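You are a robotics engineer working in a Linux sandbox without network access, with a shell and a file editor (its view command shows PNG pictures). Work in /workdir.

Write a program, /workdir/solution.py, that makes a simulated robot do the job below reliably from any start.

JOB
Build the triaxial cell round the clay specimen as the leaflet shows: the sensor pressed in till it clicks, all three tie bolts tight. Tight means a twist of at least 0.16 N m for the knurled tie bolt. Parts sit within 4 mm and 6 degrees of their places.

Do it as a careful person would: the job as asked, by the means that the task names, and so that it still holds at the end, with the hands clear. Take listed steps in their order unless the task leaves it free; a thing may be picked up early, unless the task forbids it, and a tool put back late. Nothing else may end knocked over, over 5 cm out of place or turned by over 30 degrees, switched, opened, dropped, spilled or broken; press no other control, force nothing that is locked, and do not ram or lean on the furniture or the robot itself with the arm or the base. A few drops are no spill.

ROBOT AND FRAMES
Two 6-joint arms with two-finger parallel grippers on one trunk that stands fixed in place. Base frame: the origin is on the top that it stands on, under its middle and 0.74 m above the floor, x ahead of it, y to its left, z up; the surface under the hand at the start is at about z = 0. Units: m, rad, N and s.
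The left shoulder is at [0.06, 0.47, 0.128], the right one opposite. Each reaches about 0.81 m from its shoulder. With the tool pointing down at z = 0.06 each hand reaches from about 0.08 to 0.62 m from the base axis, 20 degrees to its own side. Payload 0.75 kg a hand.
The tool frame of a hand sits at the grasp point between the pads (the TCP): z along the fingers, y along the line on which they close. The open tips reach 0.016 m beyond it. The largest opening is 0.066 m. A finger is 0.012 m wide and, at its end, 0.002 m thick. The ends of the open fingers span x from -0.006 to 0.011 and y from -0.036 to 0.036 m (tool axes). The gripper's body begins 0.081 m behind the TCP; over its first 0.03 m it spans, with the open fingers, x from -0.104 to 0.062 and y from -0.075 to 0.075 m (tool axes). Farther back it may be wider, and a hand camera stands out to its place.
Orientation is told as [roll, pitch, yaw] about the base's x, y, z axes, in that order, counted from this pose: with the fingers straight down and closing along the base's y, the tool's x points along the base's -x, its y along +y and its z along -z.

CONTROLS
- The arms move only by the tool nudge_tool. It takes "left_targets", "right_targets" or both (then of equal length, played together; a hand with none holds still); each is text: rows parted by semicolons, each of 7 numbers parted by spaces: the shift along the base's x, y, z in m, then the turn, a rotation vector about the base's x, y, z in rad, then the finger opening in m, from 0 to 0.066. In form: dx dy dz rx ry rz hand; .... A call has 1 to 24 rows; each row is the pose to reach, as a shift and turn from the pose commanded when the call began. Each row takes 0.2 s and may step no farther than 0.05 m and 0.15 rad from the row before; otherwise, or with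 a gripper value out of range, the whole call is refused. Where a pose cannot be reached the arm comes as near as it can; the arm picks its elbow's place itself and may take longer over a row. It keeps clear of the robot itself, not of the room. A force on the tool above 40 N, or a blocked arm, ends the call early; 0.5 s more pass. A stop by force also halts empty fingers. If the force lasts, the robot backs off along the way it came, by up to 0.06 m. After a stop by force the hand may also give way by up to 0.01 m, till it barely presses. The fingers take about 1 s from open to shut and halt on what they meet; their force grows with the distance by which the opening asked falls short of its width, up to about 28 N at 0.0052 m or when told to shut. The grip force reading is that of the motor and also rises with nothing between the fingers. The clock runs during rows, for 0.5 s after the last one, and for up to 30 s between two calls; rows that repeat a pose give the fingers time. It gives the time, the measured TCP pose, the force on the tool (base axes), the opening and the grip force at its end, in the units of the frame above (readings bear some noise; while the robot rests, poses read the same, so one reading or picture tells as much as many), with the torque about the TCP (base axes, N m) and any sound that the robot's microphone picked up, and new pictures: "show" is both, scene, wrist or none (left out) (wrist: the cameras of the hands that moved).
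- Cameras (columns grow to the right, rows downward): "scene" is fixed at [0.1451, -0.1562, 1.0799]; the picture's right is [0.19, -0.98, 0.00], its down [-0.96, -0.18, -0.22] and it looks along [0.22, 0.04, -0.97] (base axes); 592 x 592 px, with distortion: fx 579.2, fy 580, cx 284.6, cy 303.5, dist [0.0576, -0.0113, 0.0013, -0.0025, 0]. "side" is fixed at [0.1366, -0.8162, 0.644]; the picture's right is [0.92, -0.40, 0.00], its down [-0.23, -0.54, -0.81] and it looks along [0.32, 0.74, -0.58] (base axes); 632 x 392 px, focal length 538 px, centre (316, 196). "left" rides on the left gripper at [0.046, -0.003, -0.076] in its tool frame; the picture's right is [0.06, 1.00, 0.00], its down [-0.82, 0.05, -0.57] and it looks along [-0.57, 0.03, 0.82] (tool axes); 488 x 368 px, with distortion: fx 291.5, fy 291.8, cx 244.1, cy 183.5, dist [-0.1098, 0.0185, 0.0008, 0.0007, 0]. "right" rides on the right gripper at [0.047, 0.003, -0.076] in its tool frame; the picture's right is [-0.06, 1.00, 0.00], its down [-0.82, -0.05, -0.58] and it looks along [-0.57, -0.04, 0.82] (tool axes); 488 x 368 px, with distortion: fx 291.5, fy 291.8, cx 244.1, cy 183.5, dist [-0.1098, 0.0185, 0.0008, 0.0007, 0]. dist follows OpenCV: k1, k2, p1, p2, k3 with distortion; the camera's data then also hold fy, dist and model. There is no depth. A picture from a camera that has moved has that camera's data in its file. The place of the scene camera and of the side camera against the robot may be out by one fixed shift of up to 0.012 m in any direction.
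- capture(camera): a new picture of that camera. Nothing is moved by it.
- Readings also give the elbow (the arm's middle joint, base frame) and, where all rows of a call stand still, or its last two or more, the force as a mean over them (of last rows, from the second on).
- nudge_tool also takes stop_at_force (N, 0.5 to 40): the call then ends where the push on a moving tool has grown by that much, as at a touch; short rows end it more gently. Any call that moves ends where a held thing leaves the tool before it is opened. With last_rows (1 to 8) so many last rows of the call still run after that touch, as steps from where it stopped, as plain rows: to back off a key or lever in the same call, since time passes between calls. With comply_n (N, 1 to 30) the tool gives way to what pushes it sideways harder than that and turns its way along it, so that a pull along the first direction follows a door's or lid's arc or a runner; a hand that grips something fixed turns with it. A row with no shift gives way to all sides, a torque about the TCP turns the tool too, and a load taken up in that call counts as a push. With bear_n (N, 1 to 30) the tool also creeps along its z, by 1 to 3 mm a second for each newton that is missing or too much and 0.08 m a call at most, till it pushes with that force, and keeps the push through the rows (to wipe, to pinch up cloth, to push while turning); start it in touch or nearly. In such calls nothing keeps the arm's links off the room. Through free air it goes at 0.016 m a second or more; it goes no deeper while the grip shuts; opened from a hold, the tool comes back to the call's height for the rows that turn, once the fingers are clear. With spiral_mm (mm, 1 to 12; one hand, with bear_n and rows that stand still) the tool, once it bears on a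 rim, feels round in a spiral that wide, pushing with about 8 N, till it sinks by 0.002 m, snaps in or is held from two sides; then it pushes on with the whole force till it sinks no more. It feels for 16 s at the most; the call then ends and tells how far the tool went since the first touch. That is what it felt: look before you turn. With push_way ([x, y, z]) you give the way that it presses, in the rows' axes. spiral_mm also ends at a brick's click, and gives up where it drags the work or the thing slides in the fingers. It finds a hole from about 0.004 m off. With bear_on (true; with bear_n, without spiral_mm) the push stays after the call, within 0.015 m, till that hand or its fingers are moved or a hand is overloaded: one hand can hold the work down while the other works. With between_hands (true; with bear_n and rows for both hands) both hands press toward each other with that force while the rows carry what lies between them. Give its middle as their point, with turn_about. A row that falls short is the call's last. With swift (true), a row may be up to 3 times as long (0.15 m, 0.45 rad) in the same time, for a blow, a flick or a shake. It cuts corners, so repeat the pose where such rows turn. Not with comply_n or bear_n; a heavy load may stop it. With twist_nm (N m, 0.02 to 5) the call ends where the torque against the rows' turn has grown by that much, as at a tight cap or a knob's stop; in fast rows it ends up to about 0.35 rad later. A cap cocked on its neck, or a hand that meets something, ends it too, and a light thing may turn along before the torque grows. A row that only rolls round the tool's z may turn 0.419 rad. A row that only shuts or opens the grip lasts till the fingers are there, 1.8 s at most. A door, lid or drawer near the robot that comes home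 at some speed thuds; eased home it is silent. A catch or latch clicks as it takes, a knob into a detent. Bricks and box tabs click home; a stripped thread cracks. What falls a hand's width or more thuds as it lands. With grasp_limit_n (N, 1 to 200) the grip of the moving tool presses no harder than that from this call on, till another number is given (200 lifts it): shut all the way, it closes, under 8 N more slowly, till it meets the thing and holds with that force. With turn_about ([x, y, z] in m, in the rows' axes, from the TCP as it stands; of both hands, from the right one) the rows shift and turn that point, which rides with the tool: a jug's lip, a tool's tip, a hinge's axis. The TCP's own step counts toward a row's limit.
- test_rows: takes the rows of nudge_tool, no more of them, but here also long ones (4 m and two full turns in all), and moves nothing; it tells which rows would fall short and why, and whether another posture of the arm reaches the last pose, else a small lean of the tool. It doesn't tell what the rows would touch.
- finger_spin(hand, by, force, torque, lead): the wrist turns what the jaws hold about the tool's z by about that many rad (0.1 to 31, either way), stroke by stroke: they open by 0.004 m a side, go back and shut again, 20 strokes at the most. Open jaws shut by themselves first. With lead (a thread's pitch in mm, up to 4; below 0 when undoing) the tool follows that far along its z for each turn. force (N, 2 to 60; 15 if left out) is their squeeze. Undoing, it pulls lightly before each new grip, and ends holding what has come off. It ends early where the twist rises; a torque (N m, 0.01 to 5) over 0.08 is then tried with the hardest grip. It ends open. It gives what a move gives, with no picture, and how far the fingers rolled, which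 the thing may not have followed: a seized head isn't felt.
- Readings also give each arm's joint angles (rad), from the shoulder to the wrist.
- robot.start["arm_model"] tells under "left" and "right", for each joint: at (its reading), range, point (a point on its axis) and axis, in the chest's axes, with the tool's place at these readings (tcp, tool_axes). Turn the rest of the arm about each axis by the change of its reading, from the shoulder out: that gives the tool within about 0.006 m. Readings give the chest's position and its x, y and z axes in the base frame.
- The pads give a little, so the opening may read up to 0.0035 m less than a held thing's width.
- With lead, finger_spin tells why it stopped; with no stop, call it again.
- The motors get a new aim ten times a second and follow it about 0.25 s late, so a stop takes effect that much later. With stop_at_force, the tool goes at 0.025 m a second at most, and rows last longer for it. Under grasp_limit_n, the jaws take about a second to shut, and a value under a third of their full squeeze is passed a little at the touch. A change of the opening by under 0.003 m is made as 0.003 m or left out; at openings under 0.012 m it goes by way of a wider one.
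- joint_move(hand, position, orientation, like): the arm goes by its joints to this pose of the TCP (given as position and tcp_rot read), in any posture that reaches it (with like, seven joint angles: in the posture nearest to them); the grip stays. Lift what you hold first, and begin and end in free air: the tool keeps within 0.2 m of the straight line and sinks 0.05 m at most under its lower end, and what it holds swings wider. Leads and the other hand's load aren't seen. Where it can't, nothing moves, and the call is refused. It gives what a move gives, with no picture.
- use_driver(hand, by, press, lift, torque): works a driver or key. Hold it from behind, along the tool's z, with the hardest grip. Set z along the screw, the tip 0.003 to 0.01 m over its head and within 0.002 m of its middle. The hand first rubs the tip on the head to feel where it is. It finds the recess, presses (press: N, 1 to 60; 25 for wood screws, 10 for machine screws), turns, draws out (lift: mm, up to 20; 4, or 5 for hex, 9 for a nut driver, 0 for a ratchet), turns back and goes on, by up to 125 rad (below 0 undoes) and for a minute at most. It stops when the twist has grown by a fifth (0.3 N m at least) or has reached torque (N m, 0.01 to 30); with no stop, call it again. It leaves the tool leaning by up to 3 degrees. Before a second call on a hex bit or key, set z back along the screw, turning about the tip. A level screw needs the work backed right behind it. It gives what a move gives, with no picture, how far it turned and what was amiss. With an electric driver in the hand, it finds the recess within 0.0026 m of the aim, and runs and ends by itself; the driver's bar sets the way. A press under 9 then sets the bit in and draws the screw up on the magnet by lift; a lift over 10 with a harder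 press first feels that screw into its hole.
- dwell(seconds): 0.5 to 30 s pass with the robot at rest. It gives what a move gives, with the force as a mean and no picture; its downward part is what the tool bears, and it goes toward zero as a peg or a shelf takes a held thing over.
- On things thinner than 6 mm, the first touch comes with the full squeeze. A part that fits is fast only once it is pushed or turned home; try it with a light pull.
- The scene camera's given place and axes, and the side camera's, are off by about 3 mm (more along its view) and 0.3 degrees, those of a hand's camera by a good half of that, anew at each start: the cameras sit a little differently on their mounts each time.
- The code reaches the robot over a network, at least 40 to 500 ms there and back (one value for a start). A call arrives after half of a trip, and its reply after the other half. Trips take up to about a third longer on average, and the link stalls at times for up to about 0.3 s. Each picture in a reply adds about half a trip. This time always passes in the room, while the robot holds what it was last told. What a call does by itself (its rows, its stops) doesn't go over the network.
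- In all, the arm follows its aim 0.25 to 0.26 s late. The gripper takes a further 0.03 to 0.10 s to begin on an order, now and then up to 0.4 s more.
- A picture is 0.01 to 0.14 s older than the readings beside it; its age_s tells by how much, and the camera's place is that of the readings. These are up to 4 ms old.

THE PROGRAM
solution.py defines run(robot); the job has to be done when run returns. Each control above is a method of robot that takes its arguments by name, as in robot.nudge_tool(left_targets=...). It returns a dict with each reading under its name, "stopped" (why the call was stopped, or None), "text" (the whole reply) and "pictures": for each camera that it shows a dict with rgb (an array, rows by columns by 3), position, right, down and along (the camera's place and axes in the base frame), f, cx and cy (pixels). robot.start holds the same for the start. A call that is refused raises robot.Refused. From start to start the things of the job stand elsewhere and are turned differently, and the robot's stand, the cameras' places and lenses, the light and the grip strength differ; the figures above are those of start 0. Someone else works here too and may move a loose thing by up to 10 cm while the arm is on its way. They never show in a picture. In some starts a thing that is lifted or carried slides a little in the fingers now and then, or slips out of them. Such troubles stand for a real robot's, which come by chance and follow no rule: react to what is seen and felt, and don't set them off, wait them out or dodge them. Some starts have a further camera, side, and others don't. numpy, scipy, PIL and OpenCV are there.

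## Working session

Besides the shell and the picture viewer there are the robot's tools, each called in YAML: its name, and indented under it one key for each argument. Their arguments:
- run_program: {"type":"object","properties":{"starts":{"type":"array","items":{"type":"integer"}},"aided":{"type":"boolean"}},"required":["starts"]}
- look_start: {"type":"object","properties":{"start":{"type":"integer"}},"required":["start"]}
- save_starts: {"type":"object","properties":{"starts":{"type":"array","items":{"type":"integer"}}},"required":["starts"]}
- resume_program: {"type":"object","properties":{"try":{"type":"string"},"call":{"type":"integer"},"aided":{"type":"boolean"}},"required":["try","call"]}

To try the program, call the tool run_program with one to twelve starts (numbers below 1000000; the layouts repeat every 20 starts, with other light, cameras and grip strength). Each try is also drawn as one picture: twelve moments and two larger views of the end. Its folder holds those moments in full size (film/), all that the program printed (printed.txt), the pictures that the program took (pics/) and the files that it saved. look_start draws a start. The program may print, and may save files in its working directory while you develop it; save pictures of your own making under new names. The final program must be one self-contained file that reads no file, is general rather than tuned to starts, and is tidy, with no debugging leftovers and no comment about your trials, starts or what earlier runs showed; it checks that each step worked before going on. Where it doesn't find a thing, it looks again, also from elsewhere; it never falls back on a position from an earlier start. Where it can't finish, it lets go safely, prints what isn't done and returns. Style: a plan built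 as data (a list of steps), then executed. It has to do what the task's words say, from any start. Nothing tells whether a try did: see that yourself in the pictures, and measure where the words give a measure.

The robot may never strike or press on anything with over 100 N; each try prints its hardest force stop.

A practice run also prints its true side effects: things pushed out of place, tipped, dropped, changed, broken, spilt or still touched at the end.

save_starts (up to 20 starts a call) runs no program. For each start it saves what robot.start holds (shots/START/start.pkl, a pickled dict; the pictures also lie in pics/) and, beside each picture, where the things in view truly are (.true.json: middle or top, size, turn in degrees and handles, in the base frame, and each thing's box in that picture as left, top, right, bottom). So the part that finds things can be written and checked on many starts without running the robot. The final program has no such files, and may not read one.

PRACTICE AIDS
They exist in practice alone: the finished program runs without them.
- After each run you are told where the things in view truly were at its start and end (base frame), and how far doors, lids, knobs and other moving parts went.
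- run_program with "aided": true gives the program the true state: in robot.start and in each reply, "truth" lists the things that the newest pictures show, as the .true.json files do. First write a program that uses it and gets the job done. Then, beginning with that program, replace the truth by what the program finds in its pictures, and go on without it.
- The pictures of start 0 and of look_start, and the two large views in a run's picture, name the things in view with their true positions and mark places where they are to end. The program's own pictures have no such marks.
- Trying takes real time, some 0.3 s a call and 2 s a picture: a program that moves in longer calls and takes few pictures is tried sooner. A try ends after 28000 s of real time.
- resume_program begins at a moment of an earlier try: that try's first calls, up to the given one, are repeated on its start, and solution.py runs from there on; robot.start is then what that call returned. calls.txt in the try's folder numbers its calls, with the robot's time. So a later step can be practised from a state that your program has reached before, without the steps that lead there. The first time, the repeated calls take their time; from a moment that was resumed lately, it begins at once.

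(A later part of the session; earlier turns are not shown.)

```bash
cd /workdir && (for k in 0 1; do python3 sim.py $((k*7)) $((k*7+2)) > v/sim_$k.txt 2>&1 & done; cat src/a_geometry.py src/b_shapes.py)
```

```text
"""Builds the triaxial cell round the clay specimen, in the order of the leaflet.

One Kalman filter holds the pose of every part and the errors of the arms and cameras. It is fed
by fitting the outlines of the parts to the edges in the pictures. Each part is looked at before
it is taken, in the hand, over its seat and after it is let go; the free hand lends its camera.
"""
import itertools
from collections import Counter, namedtuple
from contextlib import suppress
from functools import cache, cached_property

import cv2
import numpy as np
from numpy.linalg import inv, norm
from scipy.spatial.distance import cdist
from scipy.spatial.transform import Rotation

MM = 0.001
X, Y, Z = np.eye(3)


class Trouble(Exception):
    """A step did not go as planned."""


# ---------------------------------------------------------------- frames

def skew(v):
    return np.array([[0, -v[2], v[1]], [v[2], 0, -v[0]], [-v[1], v[0], 0]])


def turn(axis, angle):
    """The rotation about an axis, for one angle or many."""
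    angle = np.asarray(angle)[..., None, None]
    return np.eye(3) + np.sin(angle) * skew(axis) + (1 - np.cos(angle)) * (skew(axis) @ skew(axis))


def rigid(rotation=np.eye(3), position=np.zeros(3)):
    frame = np.zeros(np.broadcast_shapes(np.shape(rotation)[:-2], np.shape(position)[:-1]) + (4, 4))
    frame[..., :3, :3], frame[..., :3, 3], frame[..., 3, 3] = rotation, position, 1
    return frame


def shift(offset):
    return rigid(position=offset)


def carry(frame, points):
    return points @ frame[..., :3, :3].swapaxes(-1, -2) + frame[..., None, :3, 3]


def exp6(step):
    return rigid(Rotation.from_rotvec(step[3:]).as_matrix(), step[:3])


def log6(frame):
    return np.r_[frame[:3, 3], Rotation.from_matrix(frame[:3, :3]).as_rotvec()]


def adjoint(frame):
    """Takes a small motion in the frame's own axes to one about the outer origin."""
    rotation = frame[:3, :3]
    return np.block([[rotation, skew(frame[:3, 3]) @ rotation], [np.zeros((3, 3)), rotation]])


def spread(millimetres, milliradians):
    """The six standard deviations of a pose."""
    return np.r_[np.broadcast_to(millimetres, 3), np.broadcast_to(milliradians, 3)] / 1000


def scatter(sigma, axes=np.eye(4)):
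    """The covariance of a frame that is in doubt along and about these axes."""
    root = adjoint(axes) * sigma
    return root @ root.T


def wrap(angle, period=2 * np.pi):
    return (angle + period / 2) % period - period / 2


def bearing(vector):
    return np.arctan2(vector[..., 1], vector[..., 0])


def level(angle):
    """The level unit vector with this bearing."""
    return np.stack([np.cos(angle), np.sin(angle), np.zeros_like(angle)], -1)


def is_lying(frame):
    return frame[2, 2] < 0.7


# ---------------------------------------------------------------- the arms' build

HANDS = ('left', 'right')
OTHER = {'left': 'right', 'right': 'left'}
SHOULDER = {'left': np.array([0.06, 0.47, 0.128]), 'right': np.array([0.06, -0.47, 0.128])}
JOINT_SIGNS = {'left': np.array([-1, 1, 1, -1, 1, -1]), 'right': np.ones(6)}
UPPER_ARM, FOREARM, HAND_LENGTH = np.array([0.05955, 0, 0.3]), 0.3, 0.1997
STRETCHED = np.arctan2(UPPER_ARM[0], UPPER_ARM[2])
JOINT_LOW = np.array([-3.02, -1.78, STRETCHED + 0.28, -3.02, 0.15, -3.02])
JOINT_HIGH = np.array([3.02, 1.19, 3.07, 3.02, 2.17, 3.02])
FINGERS_DOWN = np.diag([-1.0, 1.0, -1.0])
WIDE_OPEN = 0.066


def forward(angles):
    """The tool frame from the shoulder, and the motion that each joint gives it."""
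    rotation, point, motions = np.eye(3), np.zeros(3), []
    links = (0 * Z, UPPER_ARM, FOREARM * Z, 0 * Z, 0 * Z, HAND_LENGTH * Z)
    for axis, angle, link in zip((Z, Y, Y, Z, Y, Z), angles, links):
        rotation = rotation @ turn(axis, angle)
        motions.append(np.r_[skew(point) @ rotation @ axis, rotation @ axis])
        point = point + rotation @ link
    return rigid(rotation, point), np.transpose(motions)


def inverse(tools):
    """The joint angles for tool frames given from the shoulder; too far ones come out stretched."""
    wrist = tools[..., :3, 3] - HAND_LENGTH * tools[..., :3, 2]
    upper = norm(UPPER_ARM)
    bend = np.arccos(np.clip(((wrist ** 2).sum(-1) - upper ** 2 - FOREARM ** 2) / (2 * upper * FOREARM), -1, 1))
    waist, elbow = bearing(wrist), bend + STRETCHED
    shoulder = (np.arctan2(norm(wrist[..., :2], axis=-1), wrist[..., 2]) - STRETCHED
                - np.arctan2(FOREARM * np.sin(bend), upper + FOREARM * np.cos(bend)))
    rest = (turn(Z, waist) @ turn(Y, shoulder + elbow)).swapaxes(-1, -2) @ tools[..., :3, :3]
    return np.stack([waist, shoulder, elbow, bearing(rest[..., 2]), np.arccos(np.clip(rest[..., 2, 2], -1, 1)),
                     np.arctan2(rest[..., 2, 1], -rest[..., 2, 0])], -1)


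def attitude(heading, tilt, roll=0.0):
    """The tool's axes when its camera faces the heading and its fingers are tilted that way."""
    return turn(Z, heading) @ turn(Y, -np.asarray(tilt)) @ turn(X, roll) @ FINGERS_DOWN


def to_polar(hand, tool):
    """Bearing, radius and height about the shoulder, then heading from that bearing, tilt and roll."""
    offset = tool[..., :3, 3] - SHOULDER[hand]
    heading, pitch, roll = Rotation.from_matrix(tool[..., :3, :3] @ FINGERS_DOWN).as_euler('ZYX').T
    return np.stack([bearing(offset), norm(offset[..., :2], axis=-1), tool[..., 2, 3],
                     wrap(heading - bearing(offset)), -pitch, roll], -1)


def from_polar(hand, polar):
    angle, radius, height, heading, tilt, roll = np.moveaxis(np.asarray(polar, float), -1, 0)
    position = SHOULDER[hand] * (X + Y) + radius[..., None] * level(angle) + height[..., None] * Z
    return rigid(attitude(angle + heading, tilt, roll), position)


def read_tool(reply, hand):
    rotation = Rotation.from_euler('xyz', reply[f'{hand}_tcp_rot']).as_matrix() @ FINGERS_DOWN
    return rigid(rotation, reply[f'{hand}_position'])


def read_camera(picture):
    axes = np.transpose([picture['right'], picture['down'], picture['along']])
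    return rigid(Rotation.from_matrix(axes).as_matrix(), picture['position'])


def read_angles(reply, hand, tools):
    """Joint angles finer than the joint readings, from those and from readings of the tool frame."""
    angles = np.array(reply[f'{hand}_joint angles'])[[0, 1, 3, 4, 5, 6]] * JOINT_SIGNS[hand]
    tool, motions = forward(angles)
    noise = spread(0.25, 0.8)
    rows = [np.eye(6) / 0.0007] + [adjoint(inv(tool)) @ motions / noise[:, None]] * len(tools)
    misses = [np.zeros(6)] + [log6(inv(shift(SHOULDER[hand]) @ tool) @ read) / noise for read in tools]
    return angles + np.linalg.lstsq(np.vstack(rows), np.concatenate(misses), rcond=None)[0]


# ---------------------------------------------------------------- the shapes of the parts (given in mm)

Drum = namedtuple('Drum', 'x y low high radius edges')      # edges: top rim, bottom rim, sides, gleam
Spot = namedtuple('Spot', 'point colour')
# Upright, the fingertips have to stay above the floor. Lying, a part may also be taken at other heights and widths.
# The squeeze and the weight are in N.
Grip = namedtuple('Grip', 'height floor width squeeze weight others', defaults=[()])
Shape = namedtuple('Shape', 'drums spots lines blocks grip symmetry', defaults=((), (), None, None))


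def drum(low, high, radius, edges='', at=(0, 0)):
    return Drum(at[0] * MM, at[1] * MM, low * MM, high * MM, radius * MM, edges)


def spots(colour, *points):
    return [Spot(np.array(point) * MM, colour) for point in points]


def ring(radius, height, count, phase=0.0):
    return radius * level(phase + np.arange(count) * 2 * np.pi / count) + height * Z


def lines(*corners):
    return [np.array(pair) * MM for pair in zip(corners, corners[1:])]


def block(low, high, frame=np.eye(4)):
    return frame @ shift(np.add(low, high) * MM / 2), np.subtract(high, low) * MM / 2


HARDEST = 200
BOLT_CIRCLE, INSERT_TOP, PORT = 46, 34, np.array([0, -110, 36])
BOLT_TURNS = turn(Z, np.arange(3) * 2 * np.pi / 3)
INSERTS, SLOTS = BOLT_TURNS @ [0, BOLT_CIRCLE, INSERT_TOP], BOLT_TURNS @ [0, BOLT_CIRCLE, 12]
PEDESTAL_TOP, GASKET_TOP, RACK_TOP = 42, 24, 8
BOLT_SOCKETS, EMPTY_SOCKETS = [(-80, 0), (0, 0), (80, 0)], [(-42, -84), (42, -84)]
LEAFLET_FACE = rigid(turn(X, np.radians(-30)), 3 * MM * Z)

BASE = Shape(
    drums=[drum(0, 22.6, 75, 't'), drum(22.6, 24, 73.5), drum(24, 24, 30.4, 't'), drum(24, 28.8, 25.5, 't'),
           drum(29, PEDESTAL_TOP, 17.2, 't'), drum(24, 36, 10.9, 't', PORT), drum(36, 36, 6.7, 't', PORT)]
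    + [part for at in INSERTS for part in (drum(24, 34, 9, 't', at), drum(34, 34, 5.2, 't', at))],
    lines=lines((-16, -80, 22.8), (-16, -128.5, 22.8), (16, -128.5, 22.8), (16, -80, 22.8)),
    blocks=[block((-16, -129, 0), (16, -70, 24)), block((-106, -16, 0), (106, 16, 30))],
    spots=spots('steel', (0, 0, 42)) + spots('iron', *ring(63, 24, 6), (0, -86, 24))
    + spots('brass', PORT + 8.5 * X, PORT - 8.5 * X, *(INSERTS + 6.5 * X), *(INSERTS - 6.5 * X))
    + spots('-iron', *ring(92, 20, 4, np.pi / 4)),
    symmetry=1)
SENSOR = Shape(
    drums=[drum(-10, 20.4, 11.5, 'tbs'), drum(20.4, 22, 10.1, 't'), drum(22, 29, 6, 'tbs'), drum(29, 30, 5, 't'),
           drum(-17, -10, 12, 'bs'), drum(-29, -17, 4.8, 'bs')],
    spots=spots('yellow', (0, 0, 6), (0, 0, -3), (0, 0, 15)) + spots('steel', (0, 0, -20), (0, 0, -26))
    + spots('black', (0, 0, 27)),
    grip=Grip(6 * MM, -18 * MM, 23 * MM, HARDEST, 0.5, np.array([(16, 23), (-4, 23), (-14.5, 24), (-26.5, 10)]) * MM))
STONE = Shape(
    drums=[drum(0, 8, 17.5, 'tb')],
    spots=spots('stone', (0, 0, 8), *ring(12, 8, 5)) + spots('-stone', *ring(27, 4, 8)),
    grip=Grip(4 * MM, 0, 35 * MM, HARDEST, 0.2))
CLAY = Shape(
    drums=[drum(0, 69, 17.5, 'bs'), drum(69, 69.7, 17.1, 't')],
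    spots=spots('clay', (0, 0, 35), (0, 0, 8), *ring(12, 66, 4), *ring(12, 12, 4, np.pi / 4)),
    grip=Grip(52 * MM, 0, 35 * MM, 4, 1.0))
CAP = Shape(
    drums=[drum(0, 14.8, 17.5, 'b'), drum(14.8, 15.5, 17.4, 't'), drum(16, 16, 6.35, 't')],
    spots=spots('steel', (0, 0, 16)) + spots('black', *ring(12, 16, 6)) + spots('-black', *ring(32, 8, 6)),
    grip=Grip(10 * MM, 0, 35 * MM, HARDEST, 0.2))
TUBE = Shape(
    drums=[drum(0, 132, 30, 'tbs')],
    spots=spots('glass', (0, 0, 66), *ring(24, 125, 6), *ring(24, 10, 6), *ring(24, 66, 6)),
    grip=Grip(112 * MM, 0, 60 * MM, HARDEST, 0.8))
HEAD = Shape(
    drums=[drum(6, 18, 57, 'tb'), drum(0, 6, 25.5), drum(18, 36, 14, 't'), drum(36, 36, 6.7, 't')],
    lines=[line @ rotation.T for rotation in BOLT_TURNS
           for line in lines((-3.5, 56, 18), (-3.5, 42.6, 18), (3.5, 42.6, 18), (3.5, 56, 18))],
    spots=spots('-red', (0, 0, 36)) + spots('red', *ring(48, 18, 6)) + spots('brass', *ring(10, 36, 3))
    + spots('-red', *ring(47, 18, 3, np.pi / 2), *ring(53, 18, 3, np.pi / 2)),
    grip=Grip(27 * MM, 19 * MM, 28 * MM, HARDEST, 3.0), symmetry=3)
BOLT = Shape(
    drums=[drum(172.65, 174, 12.9, 't'), drum(160.7, 172.65, 13.45, 'tbs'), drum(147, 160.7, 4.5),
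           drum(144, 147, 7.75, 'b'), drum(0, 144, 3, 'bs')],
    spots=spots('brass', (0, 0, 170), *ring(8, 170, 4)) + spots('shaft', (0, 0, 120), (0, 0, 60)),
    grip=Grip(167 * MM, 155 * MM, 27 * MM, 26, 0.8))
RAM = Shape(
    drums=[drum(61, 74, 9.85, 'tbs'), drum(74, 75, 8.7), drum(0, 61, 4.9, 'bs')],
    spots=spots('steel', (0, 0, 75), *ring(5, 75, 3)) + spots('shaft', (0, 0, 42), (0, 0, 30), (0, 0, 18), (0, 0, 5))
    + spots('-shaft', *ring(13, 25, 6)),
    grip=Grip(68 * MM, 55 * MM, 20 * MM, HARDEST, 0.4))
# From afar the polished ram on its side blends with its shadow, but for a pale stripe that mirrors the room above.
FALLEN_RAM = RAM._replace(
    drums=[part._replace(edges=part.edges.replace('s', 'g')) for part in RAM.drums],
    spots=spots('steel', (-8, 0, 68), *[(-4, 0, z) for z in (54, 38, 22, 6)], (-7, -3, 68), (-7, 3, 68))
    + spots('-steel', *itertools.product([0], (-6, 6), (54, 38, 22, 6))))
RACK = Shape(
    drums=[drum(RACK_TOP, 48, 9, 't', at) for at in BOLT_SOCKETS] + [drum(RACK_TOP, 34, 10, '', at) for at in EMPTY_SOCKETS],
    lines=lines((-110, -112, 8), (-110, 28, 8), (110, 28, 8), (110, -112, 8), (-110, -112, 8)),
    blocks=[block((-110, -112, 0), (110, 28, RACK_TOP))],
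    spots=spots('brass', (0, 0, 182), (-80, 0, 182), (80, 0, 182), (-87, 0, 182), (87, 0, 182), (0, 8, 182), (0, -8, 182))
    + spots('iron', *itertools.product((-100, 0, 100), (-102, -50), [8])),
    symmetry=1)
LEAFLET = Shape(
    drums=[],
    lines=[carry(LEAFLET_FACE, line) for line in lines((-210, 0, 0), (210, 0, 0), (210, 0, 297), (-210, 0, 297), (-210, 0, 0))],
    blocks=[block((-210, 0, 0), (210, 5, 300), LEAFLET_FACE), block((-210, 0, 0), (210, 193, 10))],
    spots=[Spot(carry(LEAFLET_FACE, np.array([x, 0, z]) * MM)[0], colour) for colour, x, z in (
        [('paper', x, z) for x in (0, -200, 200, -100, 100) for z in (8, 150, 290)]
        + [('-paper', x, z) for x in (-225, 225) for z in (30, 150, 270)] + [('-paper', x, -15) for x in (-150, 0, 150)])],
    symmetry=1)

LONG_PARTS = ('sensor', 'clay', 'tube', 'bolt', 'ram')
SHAPES = {'base': BASE, 'rack': RACK, 'leaflet': LEAFLET, 'head': HEAD, 'clay': CLAY, 'sensor': SENSOR,
          'stone 1': STONE, 'stone 2': STONE, 'cap': CAP, 'tube': TUBE, 'ram': RAM,
          'bolt 1': BOLT, 'bolt 2': BOLT, 'bolt 3': BOLT}


def guise(name, lying):
    """The shape that a part shows when it rests on the table."""
    return FALLEN_RAM if lying and name == 'ram' else SHAPES[name]


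def axis_ends(shape):
    return np.outer([min(part.low for part in shape.drums), max(part.high for part in shape.drums)], Z)


def skin(shape):
    """Points all over the drums of a shape."""
    points = []
    for x, y, low, high, radius, _ in shape.drums:
        for height in np.linspace(low, high, int((high - low) / 0.015) + 2):
            points.append(ring(radius, height, int(radius / 0.003) + 2) + [x, y, 0])
    return np.vstack(points)


# ---------------------------------------------------------------- the shape of the robot

FINGER_SECTIONS = np.array([(16, -6, 6.5, 0, 2), (-10, -14, 11, 3.5, 13), (-32, -22, 16, 6, 23),
                            (-48, -28, 27, 8, 27), (-72, -22, 22, 11, 30)])
HAND_BALLS = [[(x, y, -93, 18) for x in (-14, 14) for y in (-60, -30, 0, 30, 60)],
              [(50, 0, -81, 14), (32, 0, -92, 10)],
              [(-83, -12, -106, 25), (-83, 12, -106, 25), (-48, 0, -118, 18)],
              [(0, -15, -122, 30), (0, 15, -122, 30), (0, 0, -160, 36), (0, 0, -200, 42)]]
FIXTURES = Shape(drums=[drum(0, 50, 48), drum(50, 140, 32), drum(140, 600, 45, at=(-60, 0))]
                 + [part for at in SHOULDER.values()
                    for part in (drum(0, 150, 105, at=at / MM), drum(150, 185, 80, at=at / MM))], spots=[])


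def finger(side, opening, heights):
    """Points round one finger at these places along the tool's axis."""
    x_low, x_high, y_in, y_out = (np.interp(heights, *FINGER_SECTIONS[::-1, [0, k]].T) for k in (1, 2, 3, 4))
    corners = ((x_low, y_in), (x_high, y_in), (x_low, y_out), (x_high, y_out), ((x_low + x_high) / 2, y_out))
    return np.vstack([np.c_[x, side * (y + opening / MM / 2), heights] for x, y in corners]) * MM


def robot_links(hand, tools, opening, heights=(16, 8, -2, -12, -23, -35, -48, -66)):
    """For tool frames, the links of an arm as groups of balls: their centres and radii. The fingers come first."""
    links = []
    for side in (-1, 1):
        points = finger(side, opening, np.array(heights))
        links.append((carry(tools, points), np.zeros(len(points))))
    links += [(carry(tools, np.array(balls)[:, :3] * MM), np.array(balls)[:, 3] * MM) for balls in HAND_BALLS]
    angles = inverse(shift(-SHOULDER[hand]) @ tools)
    elbow = SHOULDER[hand] + turn(Z, angles[..., 0]) @ turn(Y, angles[..., 1]) @ UPPER_ARM
    wrist = tools[..., :3, 3] - HAND_LENGTH * tools[..., :3, 2]
    for end, shares, radii in ((wrist, np.linspace(0, 0.86, 7), [52, 45, 32, 30, 30, 34, 40]),
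                               (SHOULDER[hand], np.linspace(0.13, 0.37, 3), [42, 32, 32])):
        links.append((elbow[..., None, :] + shares[:, None] * (end - elbow)[..., None, :], np.array(radii) * MM))
    return links


class Solids:
    """Drums and blocks in the room, to measure distances to and to cast rays at."""

    def __init__(self, placed):
        frames, halves, self.round = [], [], []
        for shape, pose in placed:
            drums = [(shift([x, y, (low + high) / 2]), (radius, radius, (high - low) / 2))
                     for x, y, low, high, radius, _ in shape.drums if high > low]
            for frame, half in drums + list(shape.blocks):
                frames.append(pose @ frame)
                halves.append(half)
            self.round += [True] * len(drums) + [False] * len(shape.blocks)
        self.inward = inv(np.reshape(frames, (-1, 4, 4)))
        self.halves, self.round = np.reshape(halves, (-1, 3)), np.array(self.round, bool)

    def distance(self, points, far=0.12):
        """From each point to the nearest solid, up to the far limit."""
        flat = points.reshape(-1, 3)
        nearest = np.full(len(flat), far)
        for inward, half, is_round in zip(self.inward, self.halves, self.round):
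            local = flat @ inward[:3, :3].T + inward[:3, 3]
            near = np.flatnonzero((np.abs(local[:, 0]) < half[0] + far) & (np.abs(local[:, 1]) < half[1] + far))
            out = np.abs(local[near]) - half
            if is_round:
                out = np.c_[np.hypot(local[near, 0], local[near, 1]) - half[0], out[:, 2]]
            nearest[near] = np.minimum(nearest[near], norm(np.maximum(out, 0), axis=1) + np.minimum(out.max(1), 0))
        return nearest.reshape(points.shape[:-1])

    def hide(self, points, eye, grown):
        """Which points have a drum, grown by that much, between them and the eye."""
        inward, halves = self.inward[self.round], self.halves[self.round] + grown
        start = carry(inward, points)
        ray = carry(inward, eye[None]) - start + 1e-9
        ends = (np.array([-1, 1])[:, None, None] * halves[:, 2:] - start[..., 2]) / ray[..., 2]
        first, last = np.maximum(ends.min(0), 0), np.minimum(ends.max(0), 1)
        closest = np.clip(-(start * ray)[..., :2].sum(-1) / (ray[..., :2] ** 2).sum(-1), first, last)
        return ((first < last) & (norm((start + closest[..., None] * ray)[..., :2], axis=-1) < halves[:, :1])).any(0)
```

```bash
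cd /workdir && cat src/c_view.py src/e_eyes.py
```

```text
# ---------------------------------------------------------------- pictures

# Mean and spread of log(red / green), log(blue / green) and log(green), all against the table's.
COLOURS = {
    'red': ((0.65, -0.03, -0.52), (0.16, 0.10, 0.35)),
    'clay': ((0.38, -0.31, -0.50), (0.09, 0.12, 0.40)),
    'brass': ((0.16, -0.48, -0.18), (0.08, 0.18, 0.40)),
    'yellow': ((0.10, -0.85, 0.15), (0.09, 0.30, 0.26)),
    'stone': ((0.01, -0.02, 0.30), (0.04, 0.06, 0.11)),
    'black': ((-0.01, 0.06, -0.92), (0.06, 0.09, 0.28)),
    'iron': ((-0.03, 0.08, -0.42), (0.045, 0.06, 0.24)),
    'steel': ((-0.02, 0.06, -0.06), (0.035, 0.035, 0.30)),
    'shaft': ((-0.01, 0.0, -0.50), (0.045, 0.06, 0.20)),
    'glass': ((-0.09, 0.06, -0.05), (0.05, 0.04, 0.20)),
    'paper': ((0.01, 0.0, 0.18), (0.04, 0.05, 0.14)),
}
TO_RATIOS, WHITE = np.array([[1, -1, 0], [0, -1, 1], [0, 1, 0]], np.float32), np.log(255 + 4)
TO_CONTRAST = np.array([[1 / 3, 1 / 3, 1 / 3], [1.22, -1.22, 0], [0.71, 0.71, -1.41]], np.float32)
DIRECTIONS = 8
GLEAM = 0.55        # half the angle that the pale stripe spans on a polished rod
CLOSE_UP = 0.25     # from nearer than this, the rod's own sides show
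Outline = namedtuple('Outline', 'points tangents outward')


def outline(shape, eye, focal):
    """Points on the edges of a shape as seen from the eye, about three pixels apart."""
    def count(length, at, least, most):
        return int(np.clip(length * focal / norm(eye - at) / 3, least, most))

    pieces = []
    for x, y, low, high, radius, edges in shape.drums:
        axis = np.array([x, y, 0])
        facing, distance = bearing(eye - axis), norm((eye - axis)[:2])
        for letter, height in (('t', high), ('b', low)):
            if letter in edges:
                out = ring(1, 0, count(2 * np.pi * radius, axis + height * Z, 10, 90), facing + 0.05)
                pieces.append((axis + height * Z + radius * out, np.cross(Z, out), out))
        if {'s', 'g'} & set(edges) and distance > 1.3 * radius:
            middle, half = facing, np.arccos(radius / distance)
            if 'g' in edges and norm(eye) > CLOSE_UP:
                middle, half = np.pi + wrap(facing - np.pi) / 2, GLEAM
            number = count((high - low) * distance / norm(eye - axis - high * Z), axis + high * Z, 2, 30)
            heights = low + (high - low) * (np.arange(number) + 0.7) / (number + 0.4)
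            for side in (-1, 1):
                out = np.tile(level(middle + side * half), (number, 1))
                pieces.append((axis + heights[:, None] * Z + radius * out, np.tile(Z, (number, 1)), out))
    for start, end in shape.lines:
        number = count(norm(end - start), start, 2, 25)
        points = start + (np.arange(number)[:, None] + 1) / (number + 1) * (end - start)
        pieces.append((points, np.tile((end - start) / norm(end - start), (number, 1)), 0 * points))
    return Outline(*map(np.vstack, zip(*pieces)))


class View:
    """One picture: its lens, its edges and colours, and where the robot is in the way."""

    def __init__(self, camera, picture):
        self.camera, self.rgb = camera, np.array(picture['rgb'], np.uint8)
        self.focal = np.array([picture['f'], picture.get('fy', picture['f'])])
        self.centre = np.array([picture['cx'], picture['cy']])
        self.distortion = picture.get('dist', np.zeros(5))
        self.contrast = cv2.GaussianBlur(np.float32(self.rgb), (0, 0), 0.6) @ TO_CONTRAST.T
        self.size = np.array(self.rgb.shape[1::-1])
        self.open_depth = np.pad(np.full(self.size[::-1] - 6, 9, np.float32), 3)
        self.table, self.angles, self.seen = np.zeros(3), None, {}

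    def project(self, points):
        """The pixels of points given in the camera's frame."""
        depth = np.maximum(points[..., 2], 1e-3)
        x, y = np.clip(points[..., 0] / depth, -2, 2), np.clip(points[..., 1] / depth, -2, 2)
        k1, k2, p1, p2, k3 = self.distortion
        square = x * x + y * y
        scale = 1 + square * (k1 + square * (k2 + square * k3))
        return np.stack([x * scale + 2 * p1 * x * y + p2 * (square + 2 * x * x),
                         y * scale + 2 * p2 * x * y + p1 * (square + 2 * y * y)], -1) * self.focal + self.centre

    def at(self, image, pixels):
        column, row = np.moveaxis(np.clip(pixels + 0.5, 0, self.size - 1).astype(int), -1, 0)
        return image[row, column]

    def block_out(self, centres, radii, margin):
        """Marks what a group of balls, given in the camera's frame, hides."""
        points = (centres[:, None] + radii[:, None, None] * ring(1, 0, 8)).reshape(-1, 3)
        points = points[np.abs(points[:, :2]).max(1) < 2 * (points[:, 2] - 0.004)]
        if len(points) > 2:
            mask = np.zeros(self.open_depth.shape, np.uint8)
            hull = cv2.convexHull(self.project(points).round().astype(np.int32))
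            cv2.polylines(cv2.fillConvexPoly(mask, hull, 1), [hull], True, 1, 2 * margin + 1)
            np.minimum(self.open_depth, points[:, 2].min() - radii.max(), out=self.open_depth, where=mask > 0)

    def shows(self, points):
        return (points[..., 2] > 0.03) & (points[..., 2] < self.at(self.open_depth, self.project(points)))

    def resolves(self, points):
        """From afar a hand's camera looks too flatly over the table to be trusted."""
        return norm(points, axis=-1) < (0.58 if self.camera in HANDS else np.inf)

    @cached_property
    def colours(self):
        return np.log(cv2.GaussianBlur(np.float32(self.rgb), (0, 0), 0.9) + 4) @ TO_RATIOS.T

    def likeness(self, colour, pixels):
        """From 0 to 1, how much these pixels have a colour, or with a minus sign before its name, have it not."""
        mean, sigma = COLOURS[colour.lstrip('-')]
        clipped = TO_RATIOS @ np.minimum(inv(TO_RATIOS) @ (self.table + mean), WHITE)
        like = np.exp(-(((self.at(self.colours, pixels) - clipped) / sigma) ** 2).sum(-1) / 4)
        return 1 - like if colour[0] == '-' else like

    @cached_property
    def edge_maps(self):
        """How strongly each pixel lies on an edge that faces each of some directions."""
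        across, down = cv2.Sobel(self.contrast, -1, 1, 0) / 8, cv2.Sobel(self.contrast, -1, 0, 1) / 8
        xx, xy, yy = (across * across).sum(-1), (across * down).sum(-1), (down * down).sum(-1)
        strengths = np.array([np.sqrt(np.abs(c * c * xx + 2 * c * s * xy + s * s * yy))
                              for c, s, _ in ring(1, 0, 2 * DIRECTIONS)[:DIRECTIONS].astype(np.float32)])
        strengths = np.clip(strengths - 0.75 * np.roll(strengths, DIRECTIONS // 2, 0) - 0.5, 0, 7) / 7
        return np.uint8([255 * cv2.GaussianBlur(strength, (0, 0), 1.0) for strength in strengths])

    def best_shift(self, pixels, normals, reach):
        """The shift in the picture that lays an outline best on edges, and its score."""
        if len(pixels) > 150:
            keep = np.linspace(0, len(pixels) - 1, 150).astype(int)
            pixels, normals = pixels[keep], normals[keep]
        steps = np.arange(-reach, reach + 1, 1 + reach // 25)
        facing = np.round(bearing(normals) * DIRECTIONS / np.pi).astype(int) % DIRECTIONS
        columns, rows = (np.clip(pixels[:, k, None] + steps + 0.5, 0, self.size[k] - 1).astype(int) for k in (0, 1))
        scores = self.edge_maps[facing[:, None, None], rows[:, :, None], columns[:, None, :]].mean(0) / 255
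        scores *= 1 - 0.1 * (steps[:, None] ** 2 + steps ** 2) / reach ** 2
        row, column = np.unravel_index(scores.argmax(), scores.shape)
        return scores.max(), steps[[column, row]]

    def nearest_edges(self, pixels, normals, reach):
        """Along each normal, the offset of the likeliest edge and its strength."""
        steps = np.arange(-reach - 1, reach + 1.1, 0.5)
        profile = 0
        for aside in (-1, 0, 1):
            grid = (pixels + aside * normals[:, ::-1] * [1, -1])[:, None] + steps[:, None] * normals[:, None]
            profile = profile + cv2.remap(self.contrast, grid.astype(np.float32), None, cv2.INTER_LINEAR,
                                          borderMode=cv2.BORDER_REPLICATE) / 3
        slope = norm(profile[:, 2:] - profile[:, :-2], axis=-1)
        before, here, after, steps = slope[:, :-2], slope[:, 1:-1], slope[:, 2:], steps[2:-2]
        merit = np.where((here > before) & (here >= after), np.sqrt(here) * np.exp(-(steps / reach) ** 2), 0)
        best = np.arange(len(pixels)), merit.argmax(1)
        bend = np.minimum(before[best] - 2 * here[best] + after[best], -1e-6)
        offset = np.clip(0.25 * (before[best] - after[best]) / bend, -0.5, 0.5)
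        return steps[best[1]] + offset, np.where(merit[best] > 0, here[best], 0)


# ---------------------------------------------------------------- fitting a shape to a picture

Fit = namedtuple('Fit', 'frame weight pull support colour count')
NUDGES = np.array([exp6(step) for step in np.eye(6) * 1e-5])
FAINTEST_EDGE, EDGE_BIAS, SHAPE_ERROR = 2.5, 0.2, 0.12 * MM


class Fitter:
    """Lays a shape on a picture. Frames are the shape's in the camera's; the screens may hide parts of it."""

    def __init__(self, view, shape, screens):
        self.view, self.shape, self.screens = view, shape, screens
        self.itself = Solids([(shape, np.eye(4))])

    def unscreened(self, frame, points):
        points = carry(frame, points)
        return self.view.shows(points) & ~self.screens.hide(points, np.zeros(3), 1.5 * MM)

    def visible(self, frame):
        eye = inv(frame)[:3, 3]
        edges = outline(self.shape, eye, self.view.focal[0])
        keep = self.unscreened(frame, edges.points) & ~self.itself.hide(edges.points, eye, -0.2 * MM)
        return Outline(*(array[keep] for array in edges))

    def drawn(self, frame, edges):
        """Pixels and normals of an outline, and how its pixels move with each of the six numbers of the pose."""
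        pixels = self.view.project(carry(frame, edges.points))
        along = self.view.project(carry(frame, edges.points + 1e-4 * edges.tangents)) - pixels
        normals = along[:, ::-1] * [1, -1] / (norm(along, axis=1, keepdims=True) + 1e-12)
        motion = (self.view.project(carry(frame @ NUDGES, edges.points)) - pixels) / 1e-5
        return pixels, normals, np.moveaxis(motion, 0, -1)

    def rough(self, frame, edges, cov):
        """Searches the poses that the covariance allows: shifts in the picture, and the two chief changes of form."""
        pixels, normals, motion = self.drawn(frame, edges)
        root = np.linalg.cholesky(cov)
        reach = int(np.clip(3 * norm(motion.mean(0) @ root, 2), 3, 70))
        form = np.einsum('ni,nij->nj', normals, motion - motion.mean(0)) @ root
        grids = []
        for mode in np.linalg.svd(form, full_matrices=False)[2][:2]:
            steps = min(int(np.percentile(np.abs(form @ mode), 92) + 0.3), 4)
            grids.append([2.3 * k / (steps + 0.3) * root @ mode for k in range(-steps, steps + 1)])
        best = -1, pixels
        for first, second in itertools.product(*grids):
            tried = self.view.project(carry(frame @ exp6(first + second), edges.points))
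            tried += pixels.mean(0) - tried.mean(0)
            score, offset = self.view.best_shift(tried, normals, reach)
            score *= 1 - 0.015 * norm(np.linalg.solve(root, first + second)) ** 2
            if score > best[0]:
                best = score, tried + offset
        return best[1]

    def fit(self, guess, cov):
        """The pose that the edges and the guess give, with what the edges alone tell of it; None if out of sight."""
        frame, edges = guess, self.visible(guess)
        if len(edges.points) < 14:
            return None
        prior, targets = inv(cov), self.rough(guess, edges, cov)
        for reach in (0, 0, 4, 3, 2, 2):
            if reach in (4, 3):
                edges = self.visible(frame)
                if len(edges.points) < 14:
                    return None
            pixels, normals, motion = self.drawn(frame, edges)
            swell = (self.view.project(carry(frame, edges.points + 1e-5 * edges.outward)) - pixels) / 1e-5
            slopes = np.einsum('ni,nij->nj', normals, np.dstack([motion, swell]))
            if reach:
                offsets, strengths = self.view.nearest_edges(pixels, normals, reach)
                trust = np.clip((strengths - FAINTEST_EDGE) / 6, 0, 1)
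            else:
                offsets, trust = ((targets - pixels) * normals).sum(1), np.full(len(pixels), 0.25)
            step = np.zeros(7)
            for _ in range(4):
                weights = trust / (1 + ((offsets - slopes @ step) / (0.3 * reach or 50)) ** 2)
                weights *= 4 * min(1, 30 / (weights.sum() + 1e-9))
                told = slopes.T @ (slopes * weights[:, None]) + np.diag([0] * 6 + [(0.25 * MM) ** -2])
                pull = slopes.T @ (weights * offsets)
                step = np.linalg.solve(told + np.pad(prior, (0, 1)), pull - np.r_[prior @ log6(inv(guess) @ frame), 0])
            frame = frame @ exp6(step[:6])
        weight = told[:6, :6] - np.outer(told[6, :6], told[6, :6]) / told[6, 6]
        middle = edges.points.mean(0)
        pixel = norm(carry(frame, middle)) / self.view.focal[0]
        bias = np.hypot(EDGE_BIAS * pixel, SHAPE_ERROR)
        soften = inv(np.eye(6) + weight @ scatter(np.repeat([bias, bias / edges.points.std(0).max()], 3), shift(middle)))
        on_edge = (np.abs(offsets - slopes @ step) < max(0.9, 0.35 * MM / pixel)) & (strengths > FAINTEST_EDGE + 1)
        return Fit(frame, soften @ weight, soften @ (pull - told @ step)[:6], on_edge.mean(), self.colour(frame), len(pixels))

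    def better_turn(self, frame):
        """For a round shape with slots, the turn about its axis that lays them clearly better on edges, or else 0."""
        edges = self.visible(frame)
        slots = Outline(*(array[~edges.outward.any(1)] for array in edges))

        def score(angle):
            return self.view.best_shift(*self.drawn(frame @ rigid(turn(Z, angle)), slots)[:2], 1)[0]

        if len(slots.points) < 20 or score(0) > 0.5:
            return 0
        best = max(np.arange(-0.25, 0.25, 0.01), key=score)
        return best if score(best) > max(score(0) + 0.2, 0.5) else 0

    def colour(self, frame):
        """How well the spots of the shape that are in sight have their colours."""
        own = [spot for spot in self.shape.spots if spot.colour[0] != '-']
        seen = self.unscreened(frame, np.reshape([spot.point for spot in own], (-1, 3)))
        likes = [self.view.likeness(spot.colour, self.view.project(carry(frame, spot.point)[0]))
                 for spot in itertools.compress(own, seen)]
        return np.mean(likes) if likes else 0.5


# ---------------------------------------------------------------- following and finding the parts

TABLE_LOW, TABLE_HIGH = np.array([-0.06, -0.62]), np.array([0.78, 0.58])
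SCENERY = ('rack', 'leaflet')
FAINT = ('tube', 'ram')
LEEWAY = scatter(spread(1.0, 8))
# How a part moves between the pads: from one look to the next, when it is lifted or pressed, and when it slides.
CREEP, GIVE, SLIDE = spread([0.2, 0.05, 0.2], [1, 1.5, 1]), spread([0.3, 0.15, 0.3], [8, 12, 8]), spread([4, 0, 4], [0, 70, 0])
SHOVE = spread([0.6, 0.6, 0], [0, 0, 8])


def table_grid(step, low=TABLE_LOW, high=TABLE_HIGH):
    x, y = np.meshgrid(*(np.arange(first, last, step) for first, last in zip(low, high)))
    return np.c_[x.ravel(), y.ravel(), np.zeros(x.size)]


def lying_frame(shape):
    """A turned part at rest on its side, with its axis along x."""
    ends = np.array([(height, part.radius) for part in shape.drums for height in (part.low, part.high)])
    middle = (ends[:, 0].min() + ends[:, 0].max()) / 2
    slopes = np.linspace(-0.12, 0.12, 49)[:, None]
    heights = (ends[:, 1] * np.cos(slopes) - (ends[:, 0] - middle) * np.sin(slopes)).max(1)
    return rigid(turn(Y, np.pi / 2 - slopes[heights.argmin(), 0]), heights.min() * Z) @ shift(-middle * Z)


def resting_frames(shape, lying):
    """The ways in which a shape may rest, each with its first spot over the origin."""
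    rest = lying_frame(shape) if lying else np.eye(4)
    rest = shift(-carry(rest, shape.spots[0].point)[0] * (X + Y)) @ rest
    sector = 2 * np.pi / (1 if lying else shape.symmetry or 360)
    return rigid(turn(Z, np.arange(0, sector - 1e-3, np.radians(10 if lying else 4)))) @ rest


def resting_spread(pose, millimetres, milliradians, tipping=1.0):
    """The doubt in a resting part's pose, in its own axes: along the table and about the vertical, little else."""
    upward = np.abs(pose[2, :3])
    return spread(millimetres * (1 - upward ** 2) + 0.15, milliradians * upward ** 2 + tipping)


def is_surprise(fit, guess, cov):
    """Whether a fit lies farther from a guess than the doubt in both explains."""
    pull = fit.weight @ log6(inv(guess) @ fit.frame) + fit.pull
    weight = fit.weight + inv(LEEWAY) / 100
    return pull @ np.linalg.solve(weight + weight @ cov @ weight, pull) > 30


class Eyes:
    """Takes pictures and puts what they show into the filter."""

    def __init__(self, world, arms):
        self.world, self.arms = world, arms
        self.table_colour, self.missed = {}, Counter()

    def view(self, camera):
        world, view = self.world, View(camera, self.arms.picture(camera))
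        view.angles = world.angles.get(camera)
        inward = inv(world.camera(camera))
        for hand in HANDS:
            links = robot_links(hand, world.tool(hand), world.opening[hand], np.arange(16, -72, -4))
            for centres, radii in links[:2] if hand == camera else links:
                view.block_out(carry(inward, centres), radii, 6 if hand == camera else 3)
        grid = table_grid(0.012, (0.05, -0.55), (0.55, 0.45))
        rays = carry(inward, grid)
        rays = rays[view.shows(rays) & (norm(rays, axis=1) < 2.2 * world.camera(camera)[2, 3])]
        rays = rays[~self.screens(view).hide(rays, np.zeros(3), 8 * MM)]
        if len(rays) > 40:
            self.table_colour[camera] = np.median(view.at(view.colours, view.project(rays)), axis=0)
        view.table = self.table_colour.setdefault(camera, np.median(view.colours, axis=(0, 1)))
        return view

    def screens(self, view, but=None):
        inward = inv(self.world.camera(view.camera))
        return Solids([(FIXTURES, inward)] + [(shape, inward @ self.world.pose(name))
                                              for name, shape in self.world.shape.items() if name != but])

    def take_in(self, view, name, fit):
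        def miss_and_slope():
            frame, slope = self.world.seen_from(view.camera, name)
            return log6(inv(frame) @ fit.frame), slope
        self.world.update(miss_and_slope, fit.weight, fit.pull)

    def best_fit(self, view, name, guess, cov):
        """Fits a part near a guess. The camera of the hand that holds it also looks whether it has slid."""
        world = self.world
        fitter = Fitter(view, world.shape[name], self.screens(view, name))
        fit = fitter.fit(guess, cov + LEEWAY)
        if fit and fit.support < 0.7 and world.holder[name] == view.camera:
            slid = fitter.fit(guess, cov + LEEWAY + scatter(SLIDE, world.pads(name)))
            if slid and slid.count > 40 and slid.support > max(fit.support + 0.2, 0.62):
                return slid
        return fit

    def track(self, view, name):
        """Refines a part from a picture. Says True if it is there, False if it is not, None if it cannot be told."""
        world, holder = self.world, self.world.holder[name]
        guess, slope = world.seen_from(view.camera, name)
        cov = slope @ world.cov @ slope.T
        fit = view.resolves(guess[:3, 3]) and self.best_fit(view, name, guess, cov)
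        if not fit:
            return None
        if fit.support < (0.4 if world.shape[name] is FALLEN_RAM else 0.5 if fit.colour > 0.15 or holder else 0.7):
            return False
        if fit.colour < 0.15 and fit.count < 60 and not (holder in HANDS and fit.support > 0.8):
            return None
        if is_surprise(fit, guess, cov):
            if fit.support < (0.8 if name in FAINT else 0.62) or fit.count < 30 or holder == 'base':
                return False
            if holder:
                moved = GIVE + SLIDE * (holder == view.camera)
                if is_surprise(fit, guess, cov + scatter(moved, world.pads(name))):
                    return False
                world.loosen(name, moved, world.pads(name))
            elif name == 'base' and view.camera in HANDS:
                world.loosen((view.camera, 'slack'), 2 * SLACK)
                world.loosen(name, SHOVE)
            else:
                world.loosen(name, np.abs(log6(inv(guess) @ fit.frame)))
        self.take_in(view, name, fit)
        return True

    def check_slots(self, view):
        """The rim of the head plate fits however it is turned, so its slots are searched for by themselves."""
        world = self.world
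        angle = Fitter(view, HEAD, self.screens(view, 'head')).better_turn(world.seen_from(view.camera, 'head')[0])
        if angle:
            world.value['head'] = world.value['head'] @ rigid(turn(Z, angle))
            world.loosen('head', spread(0, [0, 0, 15]))
            self.track(view, 'head')

    def look(self, camera):
        """A picture, and for each known part whether it was seen in its place."""
        view = self.view(camera)
        view.seen = {name: self.track(view, name) for name in SHAPES if name in self.world.shape and name not in SCENERY}
        for name, seen in view.seen.items():
            self.missed[name] = 0 if seen else self.missed[name] + (seen is False)
        riders = [seen for name, seen in view.seen.items() if self.world.holder[name] == 'base']
        if riders.count(True) > riders.count(False) + 1:
            self.missed['base'] = 0        # glare may hide the base, but what stands on it tells that it is there
        if view.seen.get('head') and camera in HANDS:
            self.check_slots(view)
        return view

    def free_cells(self, name, cells):
        """Those places on the table or the rack's plate where a loose part could rest."""
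        world = self.world
        if 'leaflet' in world.shape and name != 'leaflet':
            x, y, _ = carry(inv(world.pose('leaflet')), cells).T
            cells = cells[(y < -0.005) | (np.abs(x) > 0.215 + 0.2 * y)]
        if 'rack' in world.shape:
            on_rack = Solids([(RACK, world.pose('rack'))]).distance(cells + 4 * MM * Z) < 6 * MM
            cells = np.vstack([cells, cells[on_rack] + RACK_TOP * MM * Z])
        return cells[world.solids([name]).distance(cells + 12 * MM * Z, 0.02) > 6 * MM]

    def likely_poses(self, view, name, lying, near=None, most=15):
        """The resting poses at which the spots of a part best have their colours."""
        shape, inward = guise(name, lying), inv(self.world.camera(view.camera))
        rests, step = resting_frames(shape, lying), 3 * MM
        if name == 'leaflet':
            rests, step = rests[rests[:, 0, 1] > 0.5], 9 * MM       # it is large, and it faces the robot
        offsets = carry(rests, np.array([spot.point for spot in shape.spots]))
        cells = self.free_cells(name, table_grid(step) if near is None else table_grid(step, near[:2] - 0.14, near[:2] + 0.14))
        points = carry(inward, cells + offsets[0, 0])
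        first = view.likeness(shape.spots[0].colour, view.project(points)) * view.shows(points) * view.resolves(points)
        likely, kept = np.flatnonzero(first > 0.25), []
        for batch in np.array_split(likely, len(likely) * len(rests) // 100000 + 1):
            cell, rest = np.repeat(batch, len(rests)), np.tile(np.arange(len(rests)), len(batch))
            lost = 1 - first[cell]
            for k, spot in enumerate(shape.spots[1:], 1):
                points = carry(inward, cells[cell] + offsets[rest, k])
                lost = lost + np.where(view.shows(points), 1 - view.likeness(spot.colour, view.project(points)), 0.5)
                keep = lost < 0.55 * k + 1
                cell, rest, lost = cell[keep], rest[keep], lost[keep]
            keep = np.argsort(lost)[:5000]
            kept.append((cell[keep], rest[keep], lost[keep]))
        cell, rest, lost = map(np.concatenate, zip(*kept))
        poses = []
        while len(cell) and len(poses) < most:
            best = lost.argmin()
            poses.append((1 - lost[best] / len(shape.spots), shift(cells[cell[best]]) @ rests[rest[best]]))
            keep = norm(cells[cell] - cells[cell[best]], axis=1) > 4 * step
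            cell, rest, lost = cell[keep], rest[keep], lost[keep]
        return poses

    def recall(self, views):
        """Goes through pictures, setting the arm back in the filter to where it was for each."""
        now = dict(self.world.angles)
        for view in views:
            if view.camera in HANDS:
                self.world.note_angles(view.camera, view.angles)
            yield view
        for hand in HANDS:
            self.world.note_angles(hand, now[hand])

    def evidence(self, view, name, pose):
        """How much a picture speaks for a part resting about there, or against it; and the pose that fits."""
        eye = self.world.camera(view.camera)
        doubt = resting_spread(pose, 9 if name == 'leaflet' else 3, 50) + spread(3 * eye[2, 3], 3)
        fit = Fitter(view, guise(name, is_lying(pose)), self.screens(view, name)).fit(inv(eye) @ pose, np.diag(doubt ** 2))
        if fit is None or not view.resolves(fit.frame[:3, 3]):
            return 0, pose
        foot = carry(eye @ fit.frame @ inv(pose), pose[:3, 3])[0]
        foot = eye[:3, 3] + (foot - eye[:3, 3]) * (pose[2, 3] - eye[2, 3]) / (foot[2] - eye[2, 3])
        return (fit.support * np.sqrt(fit.colour) - 0.45) * min(1, fit.count / 25), rigid(pose[:3, :3], foot)

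    def find(self, name, views, ways, hints=()):
        """Looks for a part, upright or lying as the ways allow, and enters it anew if the pictures agree on a place."""
        candidates, poses, near = [], [], hints[0][:3, 3] if hints else None
        for view in self.recall(views):
            guesses = [guess for lying in ways for guess in self.likely_poses(view, name, lying, near)]
            for likeness, pose in guesses + [(1, hint) for hint in hints]:
                evidence, pose = self.evidence(view, name, pose)
                candidates.append((likeness * (evidence + 0.45), pose))
        for _, pose in sorted(candidates, key=lambda candidate: -candidate[0]):
            if len(poses) < 12 and all(norm((pose - other)[:3, 3]) > 7 * MM for other in poses):
                poses.append(pose)
        sums = np.sum([[self.evidence(view, name, pose)[0] for pose in poses] for view in self.recall(views)], axis=0)
        if not poses or sums.max() < 0.1:
            return False
        pose = poses[sums.argmax()]
        turning = 100 if SHAPES[name].symmetry or is_lying(pose) else 0
        self.world.add(name, guise(name, is_lying(pose)), pose, resting_spread(pose, 12 if len(views) == 1 else 4, turning))
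        self.missed[name] = 0
        return any([self.track(view, name) for view in self.recall(views)]) or self.world.forget(name)
```

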